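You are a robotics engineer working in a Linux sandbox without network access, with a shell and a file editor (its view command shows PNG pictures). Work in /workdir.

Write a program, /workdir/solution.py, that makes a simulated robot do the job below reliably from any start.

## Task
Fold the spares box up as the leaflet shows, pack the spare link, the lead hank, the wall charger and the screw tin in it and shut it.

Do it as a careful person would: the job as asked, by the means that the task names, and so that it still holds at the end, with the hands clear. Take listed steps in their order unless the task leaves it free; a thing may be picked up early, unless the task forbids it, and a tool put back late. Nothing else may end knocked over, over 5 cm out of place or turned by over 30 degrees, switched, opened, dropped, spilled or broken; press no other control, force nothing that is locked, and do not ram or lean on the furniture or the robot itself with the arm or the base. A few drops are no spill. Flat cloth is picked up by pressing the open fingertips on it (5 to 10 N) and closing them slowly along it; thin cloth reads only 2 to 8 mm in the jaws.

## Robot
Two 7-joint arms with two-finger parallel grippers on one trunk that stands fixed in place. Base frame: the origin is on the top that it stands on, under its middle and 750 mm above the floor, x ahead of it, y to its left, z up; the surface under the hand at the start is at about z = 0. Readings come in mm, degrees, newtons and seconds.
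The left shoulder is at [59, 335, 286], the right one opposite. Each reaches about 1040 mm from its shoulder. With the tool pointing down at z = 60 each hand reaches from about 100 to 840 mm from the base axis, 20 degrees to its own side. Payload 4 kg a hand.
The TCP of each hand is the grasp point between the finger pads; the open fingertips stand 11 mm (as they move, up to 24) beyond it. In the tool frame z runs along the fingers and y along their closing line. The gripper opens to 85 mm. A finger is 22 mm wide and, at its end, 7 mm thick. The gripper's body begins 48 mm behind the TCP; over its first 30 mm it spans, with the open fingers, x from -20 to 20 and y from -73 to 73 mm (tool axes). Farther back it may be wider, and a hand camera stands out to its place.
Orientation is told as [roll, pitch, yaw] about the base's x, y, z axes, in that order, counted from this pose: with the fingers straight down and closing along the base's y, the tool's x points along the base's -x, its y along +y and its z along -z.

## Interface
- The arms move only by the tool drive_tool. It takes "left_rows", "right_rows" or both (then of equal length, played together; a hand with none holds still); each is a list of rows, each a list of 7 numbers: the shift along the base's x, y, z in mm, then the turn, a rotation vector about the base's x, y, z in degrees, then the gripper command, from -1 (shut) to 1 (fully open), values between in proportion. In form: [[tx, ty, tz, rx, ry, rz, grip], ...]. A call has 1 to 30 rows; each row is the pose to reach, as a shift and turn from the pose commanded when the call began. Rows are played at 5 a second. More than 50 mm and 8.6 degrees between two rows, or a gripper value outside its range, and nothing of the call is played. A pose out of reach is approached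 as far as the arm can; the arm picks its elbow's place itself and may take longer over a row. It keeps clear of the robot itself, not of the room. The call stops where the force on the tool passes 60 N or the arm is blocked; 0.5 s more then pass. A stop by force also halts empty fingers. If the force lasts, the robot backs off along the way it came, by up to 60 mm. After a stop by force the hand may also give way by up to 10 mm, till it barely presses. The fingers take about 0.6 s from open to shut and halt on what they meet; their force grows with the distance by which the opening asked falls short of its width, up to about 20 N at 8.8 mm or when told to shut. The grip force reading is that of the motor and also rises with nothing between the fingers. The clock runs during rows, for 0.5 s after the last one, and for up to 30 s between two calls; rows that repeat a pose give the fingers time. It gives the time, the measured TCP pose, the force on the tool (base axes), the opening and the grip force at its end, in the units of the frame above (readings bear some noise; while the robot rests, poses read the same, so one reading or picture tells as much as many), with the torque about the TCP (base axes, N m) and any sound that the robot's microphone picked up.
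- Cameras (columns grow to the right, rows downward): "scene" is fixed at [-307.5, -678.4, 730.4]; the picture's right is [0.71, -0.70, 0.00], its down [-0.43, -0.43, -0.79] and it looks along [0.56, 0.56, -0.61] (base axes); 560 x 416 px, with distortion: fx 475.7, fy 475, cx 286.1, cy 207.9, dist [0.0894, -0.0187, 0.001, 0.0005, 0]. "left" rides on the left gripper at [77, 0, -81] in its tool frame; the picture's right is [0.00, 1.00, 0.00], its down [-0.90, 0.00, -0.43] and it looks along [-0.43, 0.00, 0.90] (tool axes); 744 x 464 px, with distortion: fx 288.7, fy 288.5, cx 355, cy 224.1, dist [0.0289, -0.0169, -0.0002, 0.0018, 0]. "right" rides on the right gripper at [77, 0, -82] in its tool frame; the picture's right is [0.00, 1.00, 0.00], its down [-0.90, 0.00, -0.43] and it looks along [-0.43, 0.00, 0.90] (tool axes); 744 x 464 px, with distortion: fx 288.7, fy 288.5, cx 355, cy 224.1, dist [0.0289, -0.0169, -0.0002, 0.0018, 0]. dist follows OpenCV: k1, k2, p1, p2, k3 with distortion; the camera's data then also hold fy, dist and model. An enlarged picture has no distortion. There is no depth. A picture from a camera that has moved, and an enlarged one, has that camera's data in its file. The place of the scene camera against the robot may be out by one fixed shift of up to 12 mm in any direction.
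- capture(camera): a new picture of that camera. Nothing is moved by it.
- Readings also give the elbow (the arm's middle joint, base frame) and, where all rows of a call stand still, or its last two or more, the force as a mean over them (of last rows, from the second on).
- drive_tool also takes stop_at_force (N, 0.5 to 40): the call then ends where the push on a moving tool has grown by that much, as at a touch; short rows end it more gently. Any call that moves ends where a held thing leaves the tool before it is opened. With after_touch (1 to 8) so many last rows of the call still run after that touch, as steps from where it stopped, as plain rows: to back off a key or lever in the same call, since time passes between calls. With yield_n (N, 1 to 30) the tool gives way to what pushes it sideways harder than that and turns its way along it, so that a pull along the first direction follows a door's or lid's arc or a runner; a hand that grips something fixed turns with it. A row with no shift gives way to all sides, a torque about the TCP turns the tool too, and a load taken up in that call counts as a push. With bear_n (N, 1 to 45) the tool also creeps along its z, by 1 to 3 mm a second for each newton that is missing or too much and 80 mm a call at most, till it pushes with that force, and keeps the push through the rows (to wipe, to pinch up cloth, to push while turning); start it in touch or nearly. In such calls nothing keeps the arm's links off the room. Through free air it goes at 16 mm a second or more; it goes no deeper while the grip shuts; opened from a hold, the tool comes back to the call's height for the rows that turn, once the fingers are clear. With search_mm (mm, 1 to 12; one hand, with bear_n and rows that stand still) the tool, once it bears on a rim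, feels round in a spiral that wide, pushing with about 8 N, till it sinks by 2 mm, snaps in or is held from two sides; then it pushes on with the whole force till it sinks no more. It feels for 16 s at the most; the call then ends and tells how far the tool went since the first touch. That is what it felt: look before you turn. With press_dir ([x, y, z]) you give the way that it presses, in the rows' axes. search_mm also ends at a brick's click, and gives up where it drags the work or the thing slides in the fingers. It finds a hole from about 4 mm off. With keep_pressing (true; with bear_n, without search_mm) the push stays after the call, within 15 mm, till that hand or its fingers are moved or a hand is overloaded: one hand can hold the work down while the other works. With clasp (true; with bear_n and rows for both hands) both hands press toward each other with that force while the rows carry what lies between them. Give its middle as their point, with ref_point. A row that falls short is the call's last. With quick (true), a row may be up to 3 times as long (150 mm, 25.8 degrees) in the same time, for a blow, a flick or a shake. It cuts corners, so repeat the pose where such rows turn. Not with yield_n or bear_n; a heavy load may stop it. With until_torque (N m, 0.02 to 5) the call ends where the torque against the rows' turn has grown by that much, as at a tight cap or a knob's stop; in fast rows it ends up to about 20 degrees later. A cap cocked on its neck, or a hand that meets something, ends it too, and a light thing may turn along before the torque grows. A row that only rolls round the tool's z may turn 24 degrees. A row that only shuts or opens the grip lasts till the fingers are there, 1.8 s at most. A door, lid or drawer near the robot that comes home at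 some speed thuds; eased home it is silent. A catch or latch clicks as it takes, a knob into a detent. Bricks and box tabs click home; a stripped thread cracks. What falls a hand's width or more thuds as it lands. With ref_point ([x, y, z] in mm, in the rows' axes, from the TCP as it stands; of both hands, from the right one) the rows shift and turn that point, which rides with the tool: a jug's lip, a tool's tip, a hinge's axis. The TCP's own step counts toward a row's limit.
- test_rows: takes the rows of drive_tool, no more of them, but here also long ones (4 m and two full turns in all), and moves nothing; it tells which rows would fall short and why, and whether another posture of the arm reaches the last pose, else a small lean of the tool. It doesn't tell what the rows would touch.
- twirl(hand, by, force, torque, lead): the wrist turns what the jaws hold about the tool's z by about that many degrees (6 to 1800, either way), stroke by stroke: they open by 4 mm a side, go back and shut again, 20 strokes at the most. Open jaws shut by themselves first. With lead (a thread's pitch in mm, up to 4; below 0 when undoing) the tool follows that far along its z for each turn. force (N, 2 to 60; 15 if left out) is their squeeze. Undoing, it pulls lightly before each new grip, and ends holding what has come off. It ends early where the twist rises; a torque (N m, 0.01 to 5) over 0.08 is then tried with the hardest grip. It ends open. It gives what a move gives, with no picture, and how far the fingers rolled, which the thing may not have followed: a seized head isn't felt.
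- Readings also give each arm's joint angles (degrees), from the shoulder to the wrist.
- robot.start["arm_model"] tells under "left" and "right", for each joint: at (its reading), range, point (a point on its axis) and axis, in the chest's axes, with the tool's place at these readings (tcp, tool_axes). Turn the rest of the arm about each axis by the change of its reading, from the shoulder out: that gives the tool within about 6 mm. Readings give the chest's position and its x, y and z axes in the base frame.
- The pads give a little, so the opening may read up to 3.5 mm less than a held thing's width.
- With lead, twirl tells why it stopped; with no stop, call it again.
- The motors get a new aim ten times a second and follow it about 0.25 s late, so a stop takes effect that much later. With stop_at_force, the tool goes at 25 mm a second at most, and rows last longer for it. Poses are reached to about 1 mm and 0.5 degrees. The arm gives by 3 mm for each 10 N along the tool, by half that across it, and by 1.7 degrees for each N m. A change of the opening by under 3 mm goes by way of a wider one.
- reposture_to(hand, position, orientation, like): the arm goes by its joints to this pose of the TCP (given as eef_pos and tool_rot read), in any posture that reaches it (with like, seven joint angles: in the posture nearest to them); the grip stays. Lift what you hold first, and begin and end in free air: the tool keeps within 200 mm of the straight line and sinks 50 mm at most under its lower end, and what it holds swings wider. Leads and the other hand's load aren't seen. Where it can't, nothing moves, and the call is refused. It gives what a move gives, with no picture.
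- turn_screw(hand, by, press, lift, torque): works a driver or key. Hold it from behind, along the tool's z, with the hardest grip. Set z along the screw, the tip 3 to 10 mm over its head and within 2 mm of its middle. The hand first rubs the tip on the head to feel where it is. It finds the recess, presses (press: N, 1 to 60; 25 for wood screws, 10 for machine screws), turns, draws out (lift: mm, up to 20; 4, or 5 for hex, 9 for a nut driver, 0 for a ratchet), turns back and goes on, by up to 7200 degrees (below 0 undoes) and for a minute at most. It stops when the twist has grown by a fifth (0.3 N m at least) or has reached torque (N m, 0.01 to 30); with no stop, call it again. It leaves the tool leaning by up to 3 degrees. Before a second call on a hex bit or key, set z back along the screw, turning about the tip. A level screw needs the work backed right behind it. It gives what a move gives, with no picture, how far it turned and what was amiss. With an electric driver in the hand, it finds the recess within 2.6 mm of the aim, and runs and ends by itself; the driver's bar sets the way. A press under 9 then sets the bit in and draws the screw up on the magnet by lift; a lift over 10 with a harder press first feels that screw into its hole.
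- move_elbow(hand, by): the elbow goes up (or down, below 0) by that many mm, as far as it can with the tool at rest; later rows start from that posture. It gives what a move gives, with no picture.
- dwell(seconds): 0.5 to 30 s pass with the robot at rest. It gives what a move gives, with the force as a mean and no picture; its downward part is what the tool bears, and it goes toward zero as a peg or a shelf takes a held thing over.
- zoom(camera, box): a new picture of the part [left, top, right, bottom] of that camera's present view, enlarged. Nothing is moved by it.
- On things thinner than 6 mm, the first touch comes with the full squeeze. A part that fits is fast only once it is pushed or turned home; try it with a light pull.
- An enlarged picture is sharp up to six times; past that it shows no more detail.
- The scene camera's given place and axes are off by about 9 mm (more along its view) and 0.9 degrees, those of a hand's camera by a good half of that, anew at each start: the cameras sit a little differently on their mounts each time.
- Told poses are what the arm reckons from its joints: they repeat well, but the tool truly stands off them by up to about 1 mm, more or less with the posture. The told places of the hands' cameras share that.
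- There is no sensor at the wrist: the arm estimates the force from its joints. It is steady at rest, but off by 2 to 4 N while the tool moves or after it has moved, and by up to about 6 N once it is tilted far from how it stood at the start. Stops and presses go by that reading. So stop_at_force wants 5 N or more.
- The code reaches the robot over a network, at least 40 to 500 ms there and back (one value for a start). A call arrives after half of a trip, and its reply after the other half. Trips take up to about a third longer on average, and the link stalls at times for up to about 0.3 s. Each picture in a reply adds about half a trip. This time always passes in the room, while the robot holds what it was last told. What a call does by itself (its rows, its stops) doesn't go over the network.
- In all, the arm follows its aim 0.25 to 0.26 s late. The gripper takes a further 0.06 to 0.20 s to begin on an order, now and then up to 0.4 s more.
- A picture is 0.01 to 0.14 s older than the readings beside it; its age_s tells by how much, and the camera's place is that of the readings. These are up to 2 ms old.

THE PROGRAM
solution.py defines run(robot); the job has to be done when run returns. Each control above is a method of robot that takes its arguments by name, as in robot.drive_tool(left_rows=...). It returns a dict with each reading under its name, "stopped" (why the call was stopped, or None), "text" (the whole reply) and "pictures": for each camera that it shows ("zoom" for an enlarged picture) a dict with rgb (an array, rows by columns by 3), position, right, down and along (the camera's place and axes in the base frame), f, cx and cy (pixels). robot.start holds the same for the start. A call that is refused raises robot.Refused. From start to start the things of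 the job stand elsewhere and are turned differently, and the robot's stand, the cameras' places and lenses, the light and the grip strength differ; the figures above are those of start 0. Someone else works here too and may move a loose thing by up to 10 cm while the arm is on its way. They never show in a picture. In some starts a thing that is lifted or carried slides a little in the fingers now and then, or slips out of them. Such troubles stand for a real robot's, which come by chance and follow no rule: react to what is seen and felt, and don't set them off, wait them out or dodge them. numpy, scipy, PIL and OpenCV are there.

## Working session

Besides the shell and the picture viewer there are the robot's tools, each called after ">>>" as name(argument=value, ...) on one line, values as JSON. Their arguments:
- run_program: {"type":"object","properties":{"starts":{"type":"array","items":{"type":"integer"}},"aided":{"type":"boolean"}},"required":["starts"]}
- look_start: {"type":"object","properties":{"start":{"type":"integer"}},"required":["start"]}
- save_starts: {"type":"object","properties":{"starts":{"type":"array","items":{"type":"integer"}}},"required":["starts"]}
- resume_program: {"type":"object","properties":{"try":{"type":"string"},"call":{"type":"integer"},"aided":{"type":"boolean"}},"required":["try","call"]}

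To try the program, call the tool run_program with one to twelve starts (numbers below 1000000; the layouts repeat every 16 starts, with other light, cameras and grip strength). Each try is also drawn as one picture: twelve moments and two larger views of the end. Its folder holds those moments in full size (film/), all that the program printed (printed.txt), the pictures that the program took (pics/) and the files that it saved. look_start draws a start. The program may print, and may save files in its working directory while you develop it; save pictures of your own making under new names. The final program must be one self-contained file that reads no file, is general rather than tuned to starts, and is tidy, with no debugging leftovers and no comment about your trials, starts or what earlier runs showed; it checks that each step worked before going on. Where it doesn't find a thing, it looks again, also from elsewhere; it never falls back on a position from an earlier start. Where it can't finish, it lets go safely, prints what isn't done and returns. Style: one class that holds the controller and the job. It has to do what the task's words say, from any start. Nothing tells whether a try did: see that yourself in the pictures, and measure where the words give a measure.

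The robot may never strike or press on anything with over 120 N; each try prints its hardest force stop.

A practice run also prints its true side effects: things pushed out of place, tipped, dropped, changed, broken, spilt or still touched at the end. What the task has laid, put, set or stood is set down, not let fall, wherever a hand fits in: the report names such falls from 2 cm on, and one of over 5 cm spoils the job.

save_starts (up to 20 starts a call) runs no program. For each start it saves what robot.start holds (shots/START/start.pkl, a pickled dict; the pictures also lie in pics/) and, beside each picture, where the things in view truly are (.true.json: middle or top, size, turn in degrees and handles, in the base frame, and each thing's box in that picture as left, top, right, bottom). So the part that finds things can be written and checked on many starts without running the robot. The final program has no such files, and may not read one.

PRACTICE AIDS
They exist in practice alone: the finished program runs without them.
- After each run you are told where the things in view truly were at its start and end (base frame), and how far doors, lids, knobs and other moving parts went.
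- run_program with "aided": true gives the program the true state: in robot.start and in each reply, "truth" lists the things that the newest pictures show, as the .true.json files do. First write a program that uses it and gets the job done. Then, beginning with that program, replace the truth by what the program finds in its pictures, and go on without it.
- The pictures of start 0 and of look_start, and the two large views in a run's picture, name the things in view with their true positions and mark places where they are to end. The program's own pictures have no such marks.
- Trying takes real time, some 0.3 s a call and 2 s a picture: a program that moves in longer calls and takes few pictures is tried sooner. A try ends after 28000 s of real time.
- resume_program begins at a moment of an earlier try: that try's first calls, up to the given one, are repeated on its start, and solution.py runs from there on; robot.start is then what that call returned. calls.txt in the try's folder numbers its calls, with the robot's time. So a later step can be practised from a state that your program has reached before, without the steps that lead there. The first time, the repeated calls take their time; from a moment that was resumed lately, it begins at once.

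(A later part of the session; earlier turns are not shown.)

View /workdir/dev/ends.png

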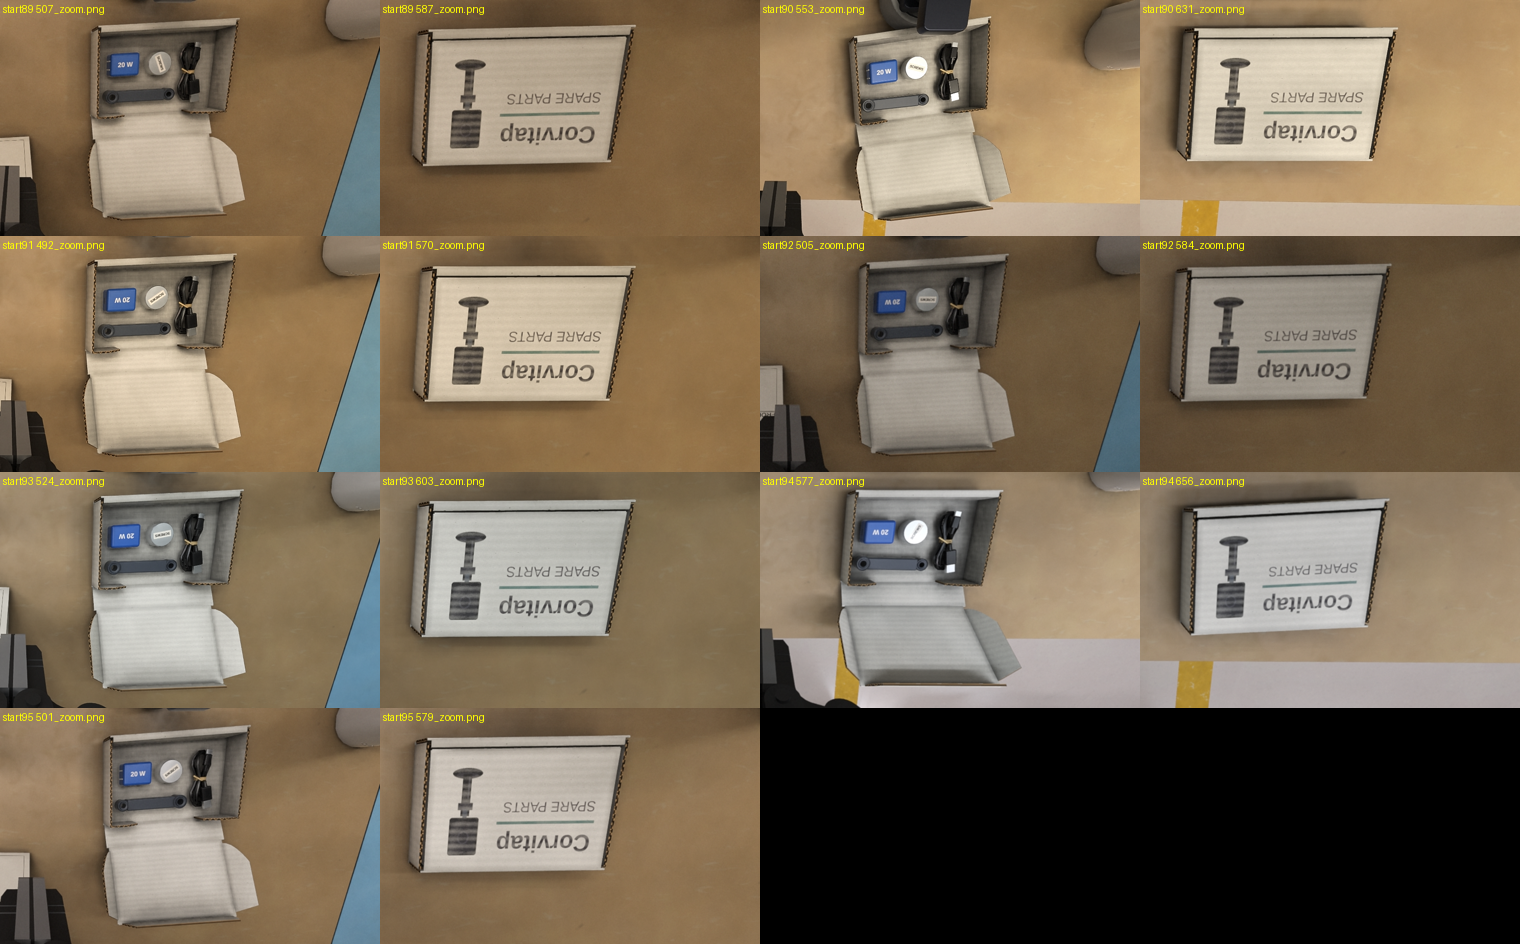

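View /workdir/runs/090_start94/film.png

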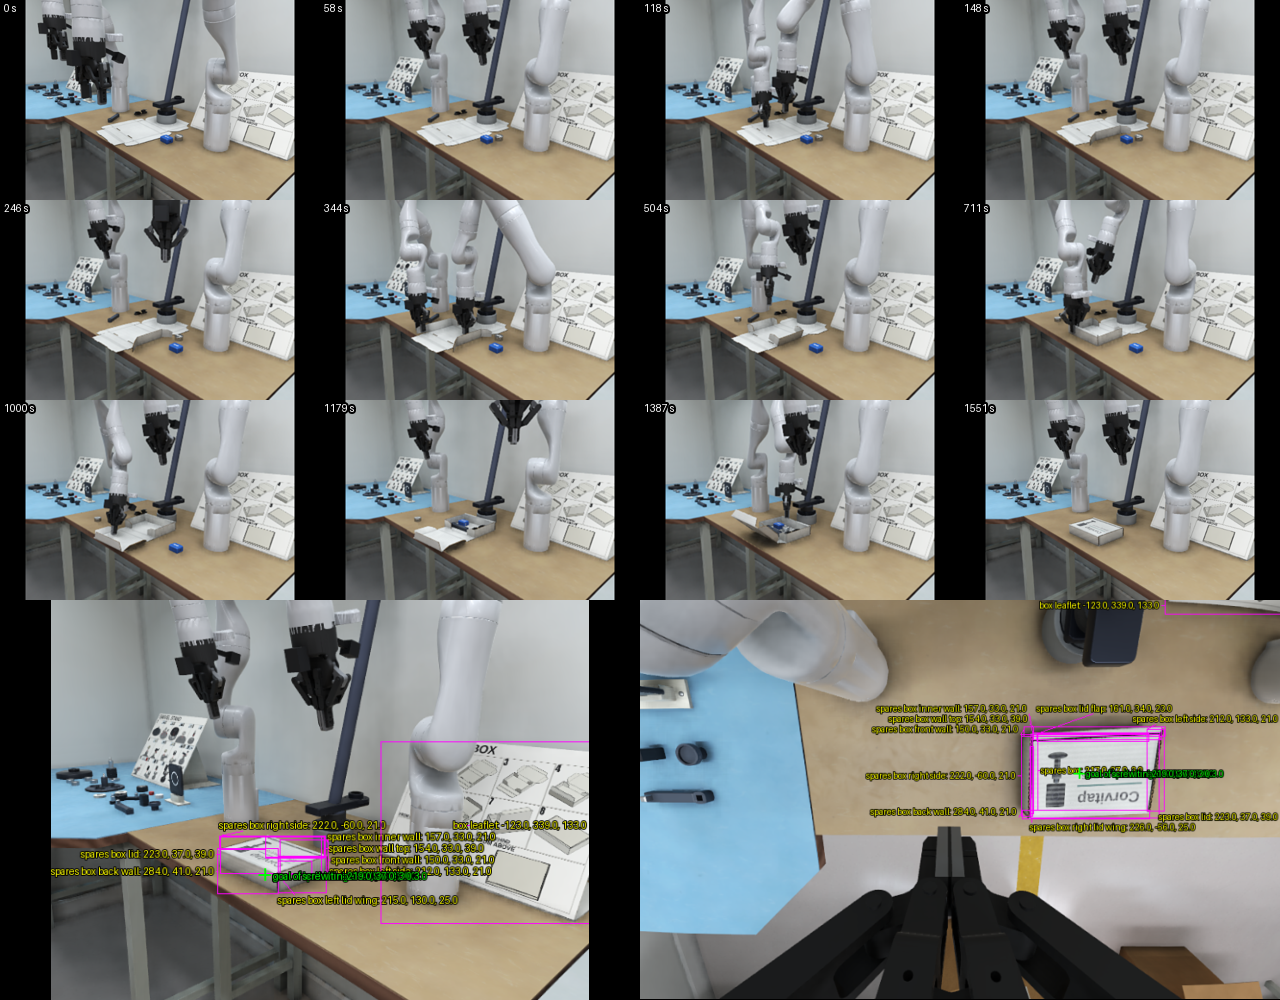

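>>> run_program(starts=[104,97,98,99,103,106,110,120], aided=false)

```text
start 104: the program ran to its end; ended at 1330 s after 527 calls; force stops 0; side effects: none; picture: runs/091_start104/film.png
truly, at the start (base frame, mm): spares box middle [165.0, -33.0, 2.0], turned -81.0 degrees; spare link middle [16.0, 169.0, 8.0], turned 32.0 degrees; spares box inside top [167.0, -33.0, 3.0], turned -81.0 degrees; lead hank middle [164.0, 216.0, 11.0], turned -6.0 degrees; wall charger middle [7.0, -178.0, 11.0], turned -107.0 degrees; screw tin middle [167.0, -264.0, 9.0], turned -126.0 degrees; box leaflet middle [346.0, -382.0, 133.0], turned -80.0 degrees; spares box lid flap middle [404.0, 6.0, 2.0], turned to 0.0 degrees (shut 90.0, open 0.0); spares box left lid wing middle [314.0, 99.0, 2.0], turned to 0.0 degrees (shut 90.0, open 0.0); spares box lid middle [329.0, -6.0, 2.0], turned to -0.0 degrees (shut 90.0, open 0.0); spares box left back ear middle [230.0, 95.0, 2.0], turned to 0.0 degrees (shut 90.0, open 0.0); spares box back wall middle [250.0, -19.0, 2.0], turned to -0.0 degrees (shut 90.0, open 0.0); spares box right lid wing middle [349.0, -110.0, 2.0], turned to 0.0 degrees (shut 90.0, open 0.0); spares box left side middle [146.0, 81.0, 2.0], turned to 0.0 degrees (shut 90.0, open 0.0); spares box right back ear middle [267.0, -133.0, 2.0], turned to 0.0 degrees (shut 90.0, open 0.0)
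truly, at the end (base frame, mm): spares box middle [199.0, 37.0, 2.0], turned -89.0 degrees; spares box inside top [201.0, 37.0, 3.0], turned -89.0 degrees; spares box left lid wing middle [199.0, 130.0, 25.0], turned to 86.8 degrees (shut 90.0, open 0.0); spares box left side middle [197.0, 134.0, 21.0], turned to 88.9 degrees (shut 90.0, open 0.0); spares box lid middle [203.0, 37.0, 39.0], turned to 89.9 degrees (shut 90.0, open 0.0); spares box right lid wing middle [203.0, -56.0, 25.0], turned to 86.9 degrees (shut 90.0, open 0.0); spares box right side middle [201.0, -60.0, 21.0], turned to 89.3 degrees (shut 90.0, open 0.0); spares box wall top middle [135.0, 36.0, 40.0], turned to 87.8 degrees (shut 90.0, open 0.0); box leaflet middle [346.0, -382.0, 133.0], turned -80.0 degrees; spares box back wall middle [265.0, 38.0, 21.0], turned to 90.7 degrees (shut 90.0, open 0.0); spares box lid flap middle [143.0, 36.0, 23.0], turned to 91.4 degrees (shut 90.0, open 0.0); spares box right back ear middle [263.0, -37.0, 21.0], turned to 90.4 degrees (shut 90.0, open 0.0); spares box inner wall middle [139.0, 36.0, 21.0], turned to 91.1 degrees (shut 90.0, open 0.0); spares box right front ear middle [137.0, -37.0, 21.0], turned to 89.5 degrees (shut 90.0, open 0.0); spares box front wall middle [132.0, 36.0, 21.0], turned to 89.2 degrees (shut 90.0, open 0.0)
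truly, parts that move: spares box lid flap turns from 90 (shut) to 0 (open) degrees: 0 at the start, -0.1 to 172 on the way, 91.4 at the end; spares box left lid wing turns from 90 (shut) to 0 (open) degrees: 0 at the start, 0 to 96.3 on the way, 86.8 at the end; spares box lid turns from 90 (shut) to 0 (open) degrees: -0 at the start, -0.1 to 89.9 on the way, 89.9 at the end; spares box left back ear turns from 90 (shut) to 0 (open) degrees: 0 at the start, -78 to 172 on the way, 90.6 at the end; spares box back wall turns from 90 (shut) to 0 (open) degrees: -0 at the start, -0.4 to 90.7 on the way, 90.7 at the end; spares box right lid wing turns from 90 (shut) to 0 (open) degrees: 0 at the start, 0 to 94.3 on the way, 86.9 at the end; spares box left side turns from 90 (shut) to 0 (open) degrees: 0 at the start, 0 to 160.6 on the way, 88.9 at the end; spares box right back ear turns from 90 (shut) to 0 (open) degrees: 0 at the start, -77.7 to 172 on the way, 90.4 at the end
The box is folded, packed and shut.

start 97: the program ran to its end; ended at 1296 s after 539 calls; force stops 0; side effects: none; picture: runs/091_start97/film.png
truly, at the start (base frame, mm): spares box middle [194.0, 44.0, 2.0], turned -90.0 degrees; spare link middle [9.0, 217.0, 8.0], turned 17.0 degrees; spares box inside top [196.0, 44.0, 3.0], turned -90.0 degrees; lead hank middle [254.0, 259.0, 11.0], turned 26.0 degrees; wall charger middle [68.0, -147.0, 11.0], turned -50.0 degrees; screw tin middle [149.0, -161.0, 9.0], turned -74.0 degrees; spares box right lid wing middle [363.0, -63.0, 2.0], turned to 0.0 degrees (shut 90.0, open 0.0); spares box lid middle [361.0, 43.0, 2.0], turned to -0.0 degrees (shut 90.0, open 0.0); spares box right back ear middle [279.0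, -71.0, 2.0], turned to 0.0 degrees (shut 90.0, open 0.0); spares box lid flap middle [437.0, 43.0, 2.0], turned to 0.0 degrees (shut 90.0, open 0.0); spares box back wall middle [280.0, 44.0, 2.0], turned to -0.0 degrees (shut 90.0, open 0.0); box leaflet middle [340.0, -305.0, 133.0], turned -92.0 degrees; spares box right side middle [194.0, -71.0, 2.0], turned to 0.0 degrees (shut 90.0, open 0.0); spares box left lid wing middle [364.0, 149.0, 2.0], turned to 0.0 degrees (shut 90.0, open 0.0); spares box left back ear middle [280.0, 159.0, 2.0], turned to 0.0 degrees (shut 90.0, open 0.0); spares box right front ear middle [107.0, -71.0, 2.0], turned to 0.0 degrees (shut 90.0, open 0.0)
truly, at the end (base frame, mm): spares box middle [199.0, 35.0, 2.0], turned -90.0 degrees; spares box inside top [201.0, 35.0, 3.0], turned -90.0 degrees; box leaflet middle [340.0, -305.0, 133.0], turned -92.0 degrees; spares box left lid wing middle [202.0, 128.0, 25.0], turned to 86.9 degrees (shut 90.0, open 0.0); spares box left side middle [200.0, 132.0, 21.0], turned to 89.3 degrees (shut 90.0, open 0.0); spares box lid middle [204.0, 35.0, 39.0], turned to 89.9 degrees (shut 90.0, open 0.0); spares box right lid wing middle [201.0, -58.0, 25.0], turned to 86.8 degrees (shut 90.0, open 0.0); spares box right side middle [199.0, -62.0, 21.0], turned to 88.8 degrees (shut 90.0, open 0.0); spares box wall top middle [136.0, 36.0, 40.0], turned to 86.8 degrees (shut 90.0, open 0.0); spares box right back ear middle [262.0, -40.0, 21.0], turned to 90.1 degrees (shut 90.0, open 0.0); spares box lid flap middle [143.0, 35.0, 24.0], turned to 90.9 degrees (shut 90.0, open 0.0); spares box back wall middle [266.0, 35.0, 21.0], turned to 90.7 degrees (shut 90.0, open 0.0); spares box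 right front ear middle [136.0, -38.0, 21.0], turned to 89.5 degrees (shut 90.0, open 0.0); spares box inner wall middle [140.0, 36.0, 21.0], turned to 92.1 degrees (shut 90.0, open 0.0); spares box front wall middle [133.0, 36.0, 21.0], turned to 89.2 degrees (shut 90.0, open 0.0)
truly, parts that move: spares box right lid wing turns from 90 (shut) to 0 (open) degrees: 0 at the start, 0 to 93 on the way, 86.8 at the end; spares box lid turns from 90 (shut) to 0 (open) degrees: -0 at the start, -0.2 to 89.9 on the way, 89.9 at the end; spares box right back ear turns from 90 (shut) to 0 (open) degrees: 0 at the start, -77.5 to 172 on the way, 90.1 at the end; spares box lid flap turns from 90 (shut) to 0 (open) degrees: 0 at the start, 0 to 172 on the way, 90.9 at the end; spares box back wall turns from 90 (shut) to 0 (open) degrees: -0 at the start, -0.3 to 90.7 on the way, 90.7 at the end; spares box right side turns from 90 (shut) to 0 (open) degrees: 0 at the start, 0 to 160.5 on the way, 88.8 at the end; spares box left lid wing turns from 90 (shut) to 0 (open) degrees: 0 at the start, 0 to 95.9 on the way, 86.9 at the end; spares box left back ear turns from 90 (shut) to 0 (open) degrees: 0 at the start, -78.5 to 172 on the way, 90.1 at the end
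The box is folded, packed and shut.

start 98: the program ran to its end; ended at 1273 s after 518 calls; force stops 0; side effects: none; picture: runs/091_start98/film.png
truly, at the start (base frame, mm): spares box middle [161.0, -3.0, 2.0], turned 91.0 degrees; spare link middle [208.0, -196.0, 8.0], turned 178.0 degrees; spares box inside top [159.0, -3.0, 3.0], turned 91.0 degrees; lead hank middle [42.0, -208.0, 11.0], turned 150.0 degrees; wall charger middle [270.0, 207.0, 11.0], turned 126.0 degrees; screw tin middle [88.0, 246.0, 9.0], turned 84.0 degrees; spares box left front ear middle [249.0, -117.0, 2.0], turned to 0.0 degrees (shut 90.0, open 0.0); spares box right front ear middle [246.0, 113.0, 2.0], turned to 0.0 degrees (shut 90.0, open 0.0); spares box inner wall middle [291.0, -1.0, 2.0], turned to 0.0 degrees (shut 90.0, open 0.0); spares box wall top middle [269.0, -2.0, 2.0], turned to -0.0 degrees (shut 90.0, open 0.0); spares box front wall middle [247.0, -2.0, 2.0], turned to -0.0 degrees (shut 90.0, open 0.0)
truly, at the end (base frame, mm): spares box middle [211.0, 36.0, 2.0], turned -89.0 degrees; spares box inside top [212.0, 36.0, 3.0], turned -89.0 degrees; spares box left lid wing middle [211.0, 129.0, 25.0], turned to 86.8 degrees (shut 90.0, open 0.0); spares box left side middle [209.0, 133.0, 21.0], turned to 89.0 degrees (shut 90.0, open 0.0); spares box lid middle [215.0, 36.0, 39.0], turned to 90.1 degrees (shut 90.0, open 0.0); spares box right lid wing middle [215.0, -56.0, 25.0], turned to 86.8 degrees (shut 90.0, open 0.0); spares box wall top middle [147.0, 35.0, 40.0], turned to 89.5 degrees (shut 90.0, open 0.0); spares box right side middle [213.0, -61.0, 21.0], turned to 88.9 degrees (shut 90.0, open 0.0);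 spares box lid flap middle [154.0, 35.0, 23.0], turned to 90.3 degrees (shut 90.0, open 0.0); spares box right front ear middle [149.0, -38.0, 21.0], turned to 89.5 degrees (shut 90.0, open 0.0); spares box inner wall middle [151.0, 35.0, 21.0], turned to 89.5 degrees (shut 90.0, open 0.0); spares box right back ear middle [275.0, -37.0, 21.0], turned to 90.1 degrees (shut 90.0, open 0.0); spares box back wall middle [277.0, 38.0, 21.0], turned to 90.7 degrees (shut 90.0, open 0.0); spares box front wall middle [144.0, 35.0, 21.0], turned to 89.2 degrees (shut 90.0, open 0.0)
truly, parts that move: spares box left front ear turns from 90 (shut) to 0 (open) degrees: 0 at the start, -53.7 to 164.4 on the way, 89.5 at the end; spares box right front ear turns from 90 (shut) to 0 (open) degrees: 0 at the start, -78.2 to 164.7 on the way, 89.5 at the end; spares box inner wall turns from 90 (shut) to 0 (open) degrees: 0 at the start, 0 to 152 on the way, 89.5 at the end; spares box wall top turns from 90 (shut) to 0 (open) degrees: -0 at the start, -0 to 91.9 on the way, 89.5 at the end; spares box front wall turns from 90 (shut) to 0 (open) degrees: -0 at the start, -0.3 to 90.8 on the way, 89.2 at the end; spares box right side turns from 90 (shut) to 0 (open) degrees: 0 at the start, 0 to 160.7 on the way, 88.9 at the end; spares box right back ear turns from 90 (shut) to 0 (open) degrees: 0 at the start, -78.2 to 172 on the way, 90.1 at the end; spares box back wall turns from 90 (shut) to 0 (open) degrees: -0 at the start, -2.7 to 90.7 on the way, 90.7 at the end
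The box is folded, packed and shut.

start 99: the program ran to its end; ended at 1354 s after 531 calls; force stops 0; side effects: none; picture: runs/091_start99/film.png
truly, at the start (base frame, mm): spares box middle [166.0, -21.0, 2.0], turned 86.0 degrees; spare link middle [236.0, -241.0, 8.0], turned 164.0 degrees; spares box inside top [165.0, -21.0, 3.0], turned 86.0 degrees; lead hank middle [43.0, -214.0, 11.0], turned 146.0 degrees; wall charger middle [152.0, 163.0, 11.0], turned 111.0 degrees; screw tin middle [73.0, 227.0, 9.0], turned 84.0 degrees; spares box right front ear middle [262.0, 87.0, 2.0], turned to 0.0 degrees (shut 90.0, open 0.0); spares box inner wall middle [296.0, -31.0, 2.0], turned to 0.0 degrees (shut 90.0, open 0.0); spares box wall top middle [274.0, -30.0, 2.0], turned to -0.0 degrees (shut 90.0, open 0.0); spares box front wall middle [252.0, -28.0, 2.0], turned to -0.0 degrees (shut 90.0, open 0.0); spares box left front ear middle [244.0, -143.0, 2.0], turned to 0.0 degrees (shut 90.0, open 0.0); spares box right side middle [175.0, 94.0, 2.0], turned to 0.0 degrees (shut 90.0, open 0.0); spares box left side middle [157.0, -136.0, 2.0], turned to 0.0 degrees (shut 90.0, open 0.0); spares box right back ear middle [91.0, 100.0, 2.0], turned to 0.0 degrees (shut 90.0, open 0.0)
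truly, at the end (base frame, mm): spares box middle [210.0, 36.0, 2.0], turned -89.0 degrees; spares box inside top [212.0, 36.0, 3.0], turned -89.0 degrees; spares box left lid wing middle [211.0, 128.0, 25.0], turned to 86.8 degrees (shut 90.0, open 0.0); spares box left side middle [209.0, 132.0, 21.0], turned to 89.0 degrees (shut 90.0, open 0.0); spares box lid middle [214.0, 36.0, 39.0], turned to 90.3 degrees (shut 90.0, open 0.0); spares box right lid wing middle [214.0, -57.0, 25.0], turned to 86.8 degrees (shut 90.0, open 0.0); spares box right side middle [211.0, -61.0, 21.0], turned to 88.9 degrees (shut 90.0, open 0.0); spares box wall top middle [146.0, 35.0, 40.0], turned to 88.5 degrees (shut 90.0, open 0.0); spares box lid flap middle [154.0, 35.0, 23.0], turned to 90.6 degrees (shut 90.0, open 0.0); spares box right front ear middle [148.0, -39.0, 21.0], turned to 89.5 degrees (shut 90.0, open 0.0); spares box right back ear middle [274.0, -39.0, 21.0], turned to 90.0 degrees (shut 90.0, open 0.0); spares box inner wall middle [150.0, 35.0, 21.0], turned to 90.4 degrees (shut 90.0, open 0.0); spares box back wall middle [276.0, 37.0, 21.0], turned to 90.7 degrees (shut 90.0, open 0.0); spares box front wall middle [143.0, 35.0, 21.0], turned to 89.2 degrees (shut 90.0, open 0.0); box leaflet middle [-113.0, 340.0, 133.0], turned 94.0 degrees
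truly, parts that move: spares box right front ear turns from 90 (shut) to 0 (open) degrees: 0 at the start, -77.9 to 166.9 on the way, 89.5 at the end; spares box inner wall turns from 90 (shut) to 0 (open) degrees: 0 at the start, 0 to 149.8 on the way, 90.4 at the end; spares box wall top turns from 90 (shut) to 0 (open) degrees: -0 at the start, -0 to 91.2 on the way, 88.5 at the end; spares box front wall turns from 90 (shut) to 0 (open) degrees: -0 at the start, -0.2 to 90.8 on the way, 89.2 at the end; spares box left front ear turns from 90 (shut) to 0 (open) degrees: 0 at the start, -54.1 to 163.4 on the way, 89.5 at the end; spares box right side turns from 90 (shut) to 0 (open) degrees: 0 at the start, 0 to 160.6 on the way, 88.9 at the end; spares box left side turns from 90 (shut) to 0 (open) degrees: 0 at the start, 0 to 154.7 on the way, 89 at the end; spares box right back ear turns from 90 (shut) to 0 (open) degrees: 0 at the start, -77.9 to 172 on the way, 90 at the end
The box is folded, packed and shut.

start 103: the program ran to its end; ended at 1286 s after 552 calls; force stops 1, the hardest at 60 N; side effects: none; picture: runs/091_start103/film.png
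truly, at the start (base frame, mm): spares box middle [188.0, 3.0, 2.0], turned -80.0 degrees; spare link middle [84.0, 210.0, 8.0], turned -21.0 degrees; spares box inside top [189.0, 3.0, 3.0], turned -80.0 degrees; lead hank middle [200.0, 197.0, 11.0], turned -1.0 degrees; wall charger middle [36.0, -210.0, 11.0], turned -76.0 degrees; box leaflet middle [358.0, -408.0, 133.0], turned -90.0 degrees; spares box left lid wing middle [337.0, 135.0, 2.0], turned to 0.0 degrees (shut 90.0, open 0.0); spares box right lid wing middle [372.0, -74.0, 2.0], turned to 0.0 degrees (shut 90.0, open 0.0); spares box right back ear middle [291.0, -97.0, 2.0], turned to 0.0 degrees (shut 90.0, open 0.0); spares box lid flap middle [427.0, 43.0, 2.0], turned to 0.0 degrees (shut 90.0, open 0.0); spares box lid middle [352.0, 30.0, 2.0], turned to -0.0 degrees (shut 90.0, open 0.0); spares box left back ear middle [252.0, 130.0, 2.0], turned to 0.0 degrees (shut 90.0, open 0.0); spares box right side middle [207.0, -111.0, 2.0], turned to 0.0 degrees (shut 90.0, open 0.0); spares box back wall middle [272.0, 17.0, 2.0], turned to -0.0 degrees (shut 90.0, open 0.0); spares box left side middle [169.0, 117.0, 2.0], turned to 0.0 degrees (shut 90.0, open 0.0); spares box right front ear middle [122.0, -126.0, 2.0], turned to 0.0 degrees (shut 90.0, open 0.0)
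truly, at the end (base frame, mm): spares box middle [201.0, 37.0, 2.0], turned -89.0 degrees; spares box inside top [203.0, 37.0, 3.0], turned -89.0 degrees; spares box left lid wing middle [202.0, 130.0, 25.0], turned to 86.9 degrees (shut 90.0, open 0.0); spares box left side middle [200.0, 134.0, 21.0], turned to 89.3 degrees (shut 90.0, open 0.0); spares box lid middle [205.0, 37.0, 39.0], turned to 90.1 degrees (shut 90.0, open 0.0); spares box right lid wing middle [204.0, -56.0, 25.0], turned to 86.8 degrees (shut 90.0, open 0.0); spares box right side middle [202.0, -60.0, 21.0], turned to 89.2 degrees (shut 90.0, open 0.0); spares box wall top middle [137.0, 36.0, 40.0], turned to 90.9 degrees (shut 90.0, open 0.0); spares box back wall middle [267.0, 38.0, 21.0], turned to 90.7 degrees (shut 90.0, open 0.0); spares box lid flap middle [144.0, 37.0, 23.0], turned to 90.9 degrees (shut 90.0, open 0.0); spares box right back ear middle [265.0, -37.0, 21.0], turned to 90.1 degrees (shut 90.0, open 0.0); spares box inner wall middle [141.0, 37.0, 21.0], turned to 88.1 degrees (shut 90.0, open 0.0); spares box right front ear middle [138.0, -37.0, 21.0], turned to 89.5 degrees (shut 90.0, open 0.0); spares box front wall middle [134.0, 36.0, 21.0], turned to 89.2 degrees (shut 90.0, open 0.0); box leaflet middle [358.0, -408.0, 133.0], turned -90.0 degrees
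truly, parts that move: spares box left lid wing turns from 90 (shut) to 0 (open) degrees: 0 at the start, 0 to 98.5 on the way, 86.9 at the end; spares box right lid wing turns from 90 (shut) to 0 (open) degrees: 0 at the start, 0 to 92.2 on the way, 86.8 at the end; spares box right back ear turns from 90 (shut) to 0 (open) degrees: 0 at the start, -77.5 to 172 on the way, 90.1 at the end; spares box lid flap turns from 90 (shut) to 0 (open) degrees: 0 at the start, -0.1 to 172 on the way, 90.9 at the end; spares box lid turns from 90 (shut) to 0 (open) degrees: -0 at the start, -0.3 to 90.1 on the way, 90.1 at the end; spares box left back ear turns from 90 (shut) to 0 (open) degrees: 0 at the start, -77.9 to 172 on the way, 90.1 at the end; spares box right side turns from 90 (shut) to 0 (open) degrees: 0 at the start, 0 to 160.5 on the way, 89.2 at the end; spares box back wall turns from 90 (shut) to 0 (open) degrees: -0 at the start, -0.5 to 90.7 on the way, 90.7 at the end
While trying to shut the lid: stopped in row 4 (right hand): the force on the tool passed its limit at 60 N (the readings are from after the stop); the commanded pose is now the measured one.
The box is folded, packed and shut.

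start 106: the program ran to its end; ended at 1595 s after 537 calls; force stops 0; side effects: none; picture: runs/091_start106/film.png
truly, at the start (base frame, mm): spares box middle [136.0, -2.0, 2.0], turned 92.0 degrees; spare link middle [177.0, -259.0, 8.0], turned -150.0 degrees; lead hank middle [41.0, -251.0, 11.0], turned 178.0 degrees; wall charger middle [218.0, 193.0, 11.0], turned 129.0 degrees; screw tin middle [133.0, 185.0, 9.0], turned 99.0 degrees; spares box inner wall middle [266.0, 2.0, 2.0], turned to 0.0 degrees (shut 90.0, open 0.0); spares box wall top middle [244.0, 1.0, 2.0], turned to -0.0 degrees (shut 90.0, open 0.0); spares box right front ear middle [219.0, 116.0, 2.0], turned to 0.0 degrees (shut 90.0, open 0.0); spares box front wall middle [222.0, 0.0, 2.0], turned to -0.0 degrees (shut 90.0, open 0.0); spares box right side middle [133.0, 113.0, 2.0], turned to 0.0 degrees (shut 90.0, open 0.0); spares box left front ear middle [226.0, -115.0, 2.0], turned to 0.0 degrees (shut 90.0, open 0.0); spares box left side middle [140.0, -118.0, 2.0], turned to 0.0 degrees (shut 90.0, open 0.0)
truly, at the end (base frame, mm): spares box middle [212.0, 36.0, 2.0], turned -90.0 degrees; spares box inside top [213.0, 36.0, 3.0], turned -90.0 degrees; spares box left lid wing middle [214.0, 128.0, 25.0], turned to 86.9 degrees (shut 90.0, open 0.0); spares box left side middle [212.0, 132.0, 21.0], turned to 89.4 degrees (shut 90.0, open 0.0); spares box lid middle [216.0, 36.0, 39.0], turned to 89.9 degrees (shut 90.0, open 0.0); spares box right lid wing middle [213.0, -57.0, 25.0], turned to 86.8 degrees (shut 90.0, open 0.0); spares box wall top middle [148.0, 36.0, 40.0], turned to 89.7 degrees (shut 90.0, open 0.0); spares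 box right side middle [211.0, -61.0, 21.0], turned to 88.9 degrees (shut 90.0, open 0.0); spares box lid flap middle [155.0, 36.0, 23.0], turned to 91.3 degrees (shut 90.0, open 0.0); spares box right back ear middle [274.0, -40.0, 21.0], turned to 90.7 degrees (shut 90.0, open 0.0); spares box right front ear middle [148.0, -38.0, 21.0], turned to 89.5 degrees (shut 90.0, open 0.0); spares box inner wall middle [152.0, 36.0, 21.0], turned to 89.3 degrees (shut 90.0, open 0.0); spares box front wall middle [145.0, 36.0, 21.0], turned to 89.2 degrees (shut 90.0, open 0.0); spares box back wall middle [278.0, 35.0, 21.0], turned to 90.7 degrees (shut 90.0, open 0.0)
truly, parts that move: spares box inner wall turns from 90 (shut) to 0 (open) degrees: 0 at the start, 0 to 154.6 on the way, 89.3 at the end; spares box wall top turns from 90 (shut) to 0 (open) degrees: -0 at the start, -0 to 92.1 on the way, 89.7 at the end; spares box right front ear turns from 90 (shut) to 0 (open) degrees: 0 at the start, -75.4 to 159.9 on the way, 89.5 at the end; spares box front wall turns from 90 (shut) to 0 (open) degrees: -0 at the start, -0.3 to 90.8 on the way, 89.2 at the end; spares box right side turns from 90 (shut) to 0 (open) degrees: 0 at the start, 0 to 160.5 on the way, 88.9 at the end; spares box left front ear turns from 90 (shut) to 0 (open) degrees: 0 at the start, -71.4 to 164.9 on the way, 89.5 at the end; spares box left side turns from 90 (shut) to 0 (open) degrees: 0 at the start, 0 to 159.7 on the way, 89.4 at the end; spares box back wall turns from 90 (shut) to 0 (open) degrees: -0 at the start, -2.7 to 90.7 on the way, 90.7 at the end
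The box is folded, packed and shut.

start 110: the program ran to its end; ended at 1522 s after 562 calls; force stops 0; side effects: none; picture: runs/091_start110/film.png
truly, at the start (base frame, mm): spares box middle [186.0, -5.0, 2.0], turned 84.0 degrees; spare link middle [175.0, -209.0, 8.0], turned -147.0 degrees; spares box inside top [185.0, -4.0, 3.0], turned 84.0 degrees; lead hank middle [20.0, -185.0, 11.0], turned -179.0 degrees; wall charger middle [170.0, 177.0, 11.0], turned 86.0 degrees; screw tin middle [118.0, 194.0, 9.0], turned 92.0 degrees; spares box right front ear middle [285.0, 101.0, 2.0], turned to 0.0 degrees (shut 90.0, open 0.0); spares box inner wall middle [316.0, -19.0, 2.0], turned to 0.0 degrees (shut 90.0, open 0.0); spares box right side middle [199.0, 110.0, 2.0], turned to 0.0 degrees (shut 90.0, open 0.0); spares box wall top middle [294.0, -16.0, 2.0], turned to -0.0 degrees (shut 90.0, open 0.0); spares box front wall middle [272.0, -14.0, 2.0], turned to -0.0 degrees (shut 90.0, open 0.0); spares box left front ear middle [260.0, -129.0, 2.0], turned to 0.0 degrees (shut 90.0, open 0.0); spares box right back ear middle [114.0, 119.0, 2.0], turned to 0.0 degrees (shut 90.0, open 0.0); spares box left side middle [174.0, -120.0, 2.0], turned to 0.0 degrees (shut 90.0, open 0.0)
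truly, at the end (base frame, mm): spares box middle [213.0, 37.0, 2.0], turned -91.0 degrees; spare link middle [248.0, 12.0, 11.0], turned -91.0 degrees; spares box inside top [214.0, 37.0, 3.0], turned -91.0 degrees; lead hank middle [215.0, 89.0, 14.0], turned -1.0 degrees; wall charger middle [200.0, -13.0, 14.0], turned -90.0 degrees; screw tin middle [200.0, 39.0, 12.0], turned 152.0 degrees; spares box lid flap middle [295.0, 36.0, 153.0], turned to 49.1 degrees (shut 90.0, open 0.0); spares box left lid wing middle [305.0, 141.0, 85.0], turned to 20.9 degrees (shut 90.0, open 0.0); spares box right lid wing middle [303.0, -69.0, 85.0], turned to 20.0 degrees (shut 90.0, open 0.0); spares box lid middle [309.0, 36.0, 83.0], turned to 61.0 degrees (shut 90.0, open 0.0); spares box left side middle [214.0, 134.0, 21.0], turned to 88.5 degrees (shut 90.0, open 0.0); spares box left back ear middle [277.0, 112.0, 21.0], turned to 89.6 degrees (shut 90.0, open 0.0); spares box wall top middle [149.0, 38.0, 40.0], turned to 85.2 degrees (shut 90.0, open 0.0); spares box right side middle [212.0, -60.0, 21.0], turned to 88.4 degrees (shut 90.0, open 0.0); spares box inner wall middle [153.0, 38.0, 22.0], turned to 93.6 degrees (shut 90.0, open 0.0); spares box right back ear middle [275.0, -39.0, 21.0], turned to 89.8 degrees (shut 90.0, open 0.0)
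truly, parts that move: spares box right front ear turns from 90 (shut) to 0 (open) degrees: 0 at the start, -74 to 165 on the way, 89.4 at the end; spares box inner wall turns from 90 (shut) to 0 (open) degrees: 0 at the start, -0.1 to 154.8 on the way, 93.6 at the end; spares box right side turns from 90 (shut) to 0 (open) degrees: 0 at the start, 0 to 160.2 on the way, 88.4 at the end; spares box wall top turns from 90 (shut) to 0 (open) degrees: -0 at the start, -0 to 92 on the way, 85.2 at the end; spares box front wall turns from 90 (shut) to 0 (open) degrees: -0 at the start, -0.3 to 90.8 on the way, 89.2 at the end; spares box left front ear turns from 90 (shut) to 0 (open) degrees: 0 at the start, -78 to 163.7 on the way, 89.4 at the end; spares box right back ear turns from 90 (shut) to 0 (open) degrees: 0 at the start, -73.9 to 172 on the way, 89.8 at the end; spares box left side turns from 90 (shut) to 0 (open) degrees: 0 at the start, 0 to 160.6 on the way, 88.5 at the end
While trying to shut the lid: there is no room to work on the box.
While trying to shut the lid: there is no room to work on the box.
While trying to shut the lid: there is no room to work on the box.
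While trying to shut the lid: there is no room to work on the box.
While trying to shut the lid: there is no room to work on the box.
While trying to shut the lid: there is no room to work on the box.
While trying to shut the lid: there is no room to work on the box.
Giving up: could not shut the lid. Not done: shut the box.

start 120: the program ran to its end; ended at 1270 s after 543 calls; force stops 0; side effects: none; picture: runs/091_start120/film.png
truly, at the start (base frame, mm): spares box middle [165.0, -33.0, 2.0], turned -81.0 degrees; spare link middle [16.0, 169.0, 8.0], turned 32.0 degrees; spares box inside top [167.0, -33.0, 3.0], turned -81.0 degrees; lead hank middle [164.0, 216.0, 11.0], turned -6.0 degrees; wall charger middle [7.0, -178.0, 11.0], turned -107.0 degrees; screw tin middle [167.0, -264.0, 9.0], turned -126.0 degrees; box leaflet middle [346.0, -382.0, 133.0], turned -80.0 degrees; spares box left lid wing middle [314.0, 99.0, 2.0], turned to 0.0 degrees (shut 90.0, open 0.0); spares box lid flap middle [404.0, 6.0, 2.0], turned to 0.0 degrees (shut 90.0, open 0.0); spares box lid middle [329.0, -6.0, 2.0], turned to -0.0 degrees (shut 90.0, open 0.0); spares box left back ear middle [230.0, 95.0, 2.0], turned to 0.0 degrees (shut 90.0, open 0.0); spares box back wall middle [250.0, -19.0, 2.0], turned to -0.0 degrees (shut 90.0, open 0.0); spares box right lid wing middle [349.0, -110.0, 2.0], turned to 0.0 degrees (shut 90.0, open 0.0); spares box left side middle [146.0, 81.0, 2.0], turned to 0.0 degrees (shut 90.0, open 0.0); spares box right back ear middle [267.0, -133.0, 2.0], turned to 0.0 degrees (shut 90.0, open 0.0); spares box right side middle [184.0, -147.0, 2.0], turned to 0.0 degrees (shut 90.0, open 0.0)
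truly, at the end (base frame, mm): spares box middle [211.0, 38.0, 2.0], turned -89.0 degrees; spares box inside top [212.0, 38.0, 3.0], turned -89.0 degrees; spares box left lid wing middle [210.0, 131.0, 25.0], turned to 86.8 degrees (shut 90.0, open 0.0); spares box left side middle [208.0, 135.0, 21.0], turned to 88.9 degrees (shut 90.0, open 0.0); spares box lid middle [215.0, 38.0, 39.0], turned to 90.3 degrees (shut 90.0, open 0.0); spares box right lid wing middle [215.0, -55.0, 25.0], turned to 86.9 degrees (shut 90.0, open 0.0); spares box wall top middle [147.0, 36.0, 40.0], turned to 88.4 degrees (shut 90.0, open 0.0); spares box right side middle [213.0, -59.0, 21.0], turned to 89.2 degrees (shut 90.0, open 0.0); box leaflet middle [346.0, -382.0, 133.0], turned -80.0 degrees; spares box lid flap middle [154.0, 36.0, 23.0], turned to 91.0 degrees (shut 90.0, open 0.0); spares box inner wall middle [151.0, 36.0, 21.0], turned to 90.6 degrees (shut 90.0, open 0.0); spares box right front ear middle [149.0, -37.0, 21.0], turned to 89.5 degrees (shut 90.0, open 0.0); spares box back wall middle [277.0, 40.0, 21.0], turned to 90.7 degrees (shut 90.0, open 0.0); spares box front wall middle [144.0, 36.0, 21.0], turned to 89.2 degrees (shut 90.0, open 0.0); spares box right back ear middle [276.0, -36.0, 21.0], turned to 90.1 degrees (shut 90.0, open 0.0)
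truly, parts that move: spares box left lid wing turns from 90 (shut) to 0 (open) degrees: 0 at the start, 0 to 93.4 on the way, 86.8 at the end; spares box lid flap turns from 90 (shut) to 0 (open) degrees: 0 at the start, 0 to 172 on the way, 91 at the end; spares box lid turns from 90 (shut) to 0 (open) degrees: -0 at the start, -0.3 to 90.3 on the way, 90.3 at the end; spares box left back ear turns from 90 (shut) to 0 (open) degrees: 0 at the start, -53.4 to 172 on the way, 90.1 at the end; spares box back wall turns from 90 (shut) to 0 (open) degrees: -0 at the start, -0.8 to 90.7 on the way, 90.7 at the end; spares box right lid wing turns from 90 (shut) to 0 (open) degrees: 0 at the start, 0 to 92.4 on the way, 86.9 at the end; spares box left side turns from 90 (shut) to 0 (open) degrees: 0 at the start, 0 to 154.5 on the way, 88.9 at the end; spares box right back ear turns from 90 (shut) to 0 (open) degrees: 0 at the start, -72 to 172 on the way, 90.1 at the end
While trying to pack the spare link: the hand has missed the spare link.
The box is folded, packed and shut.
```

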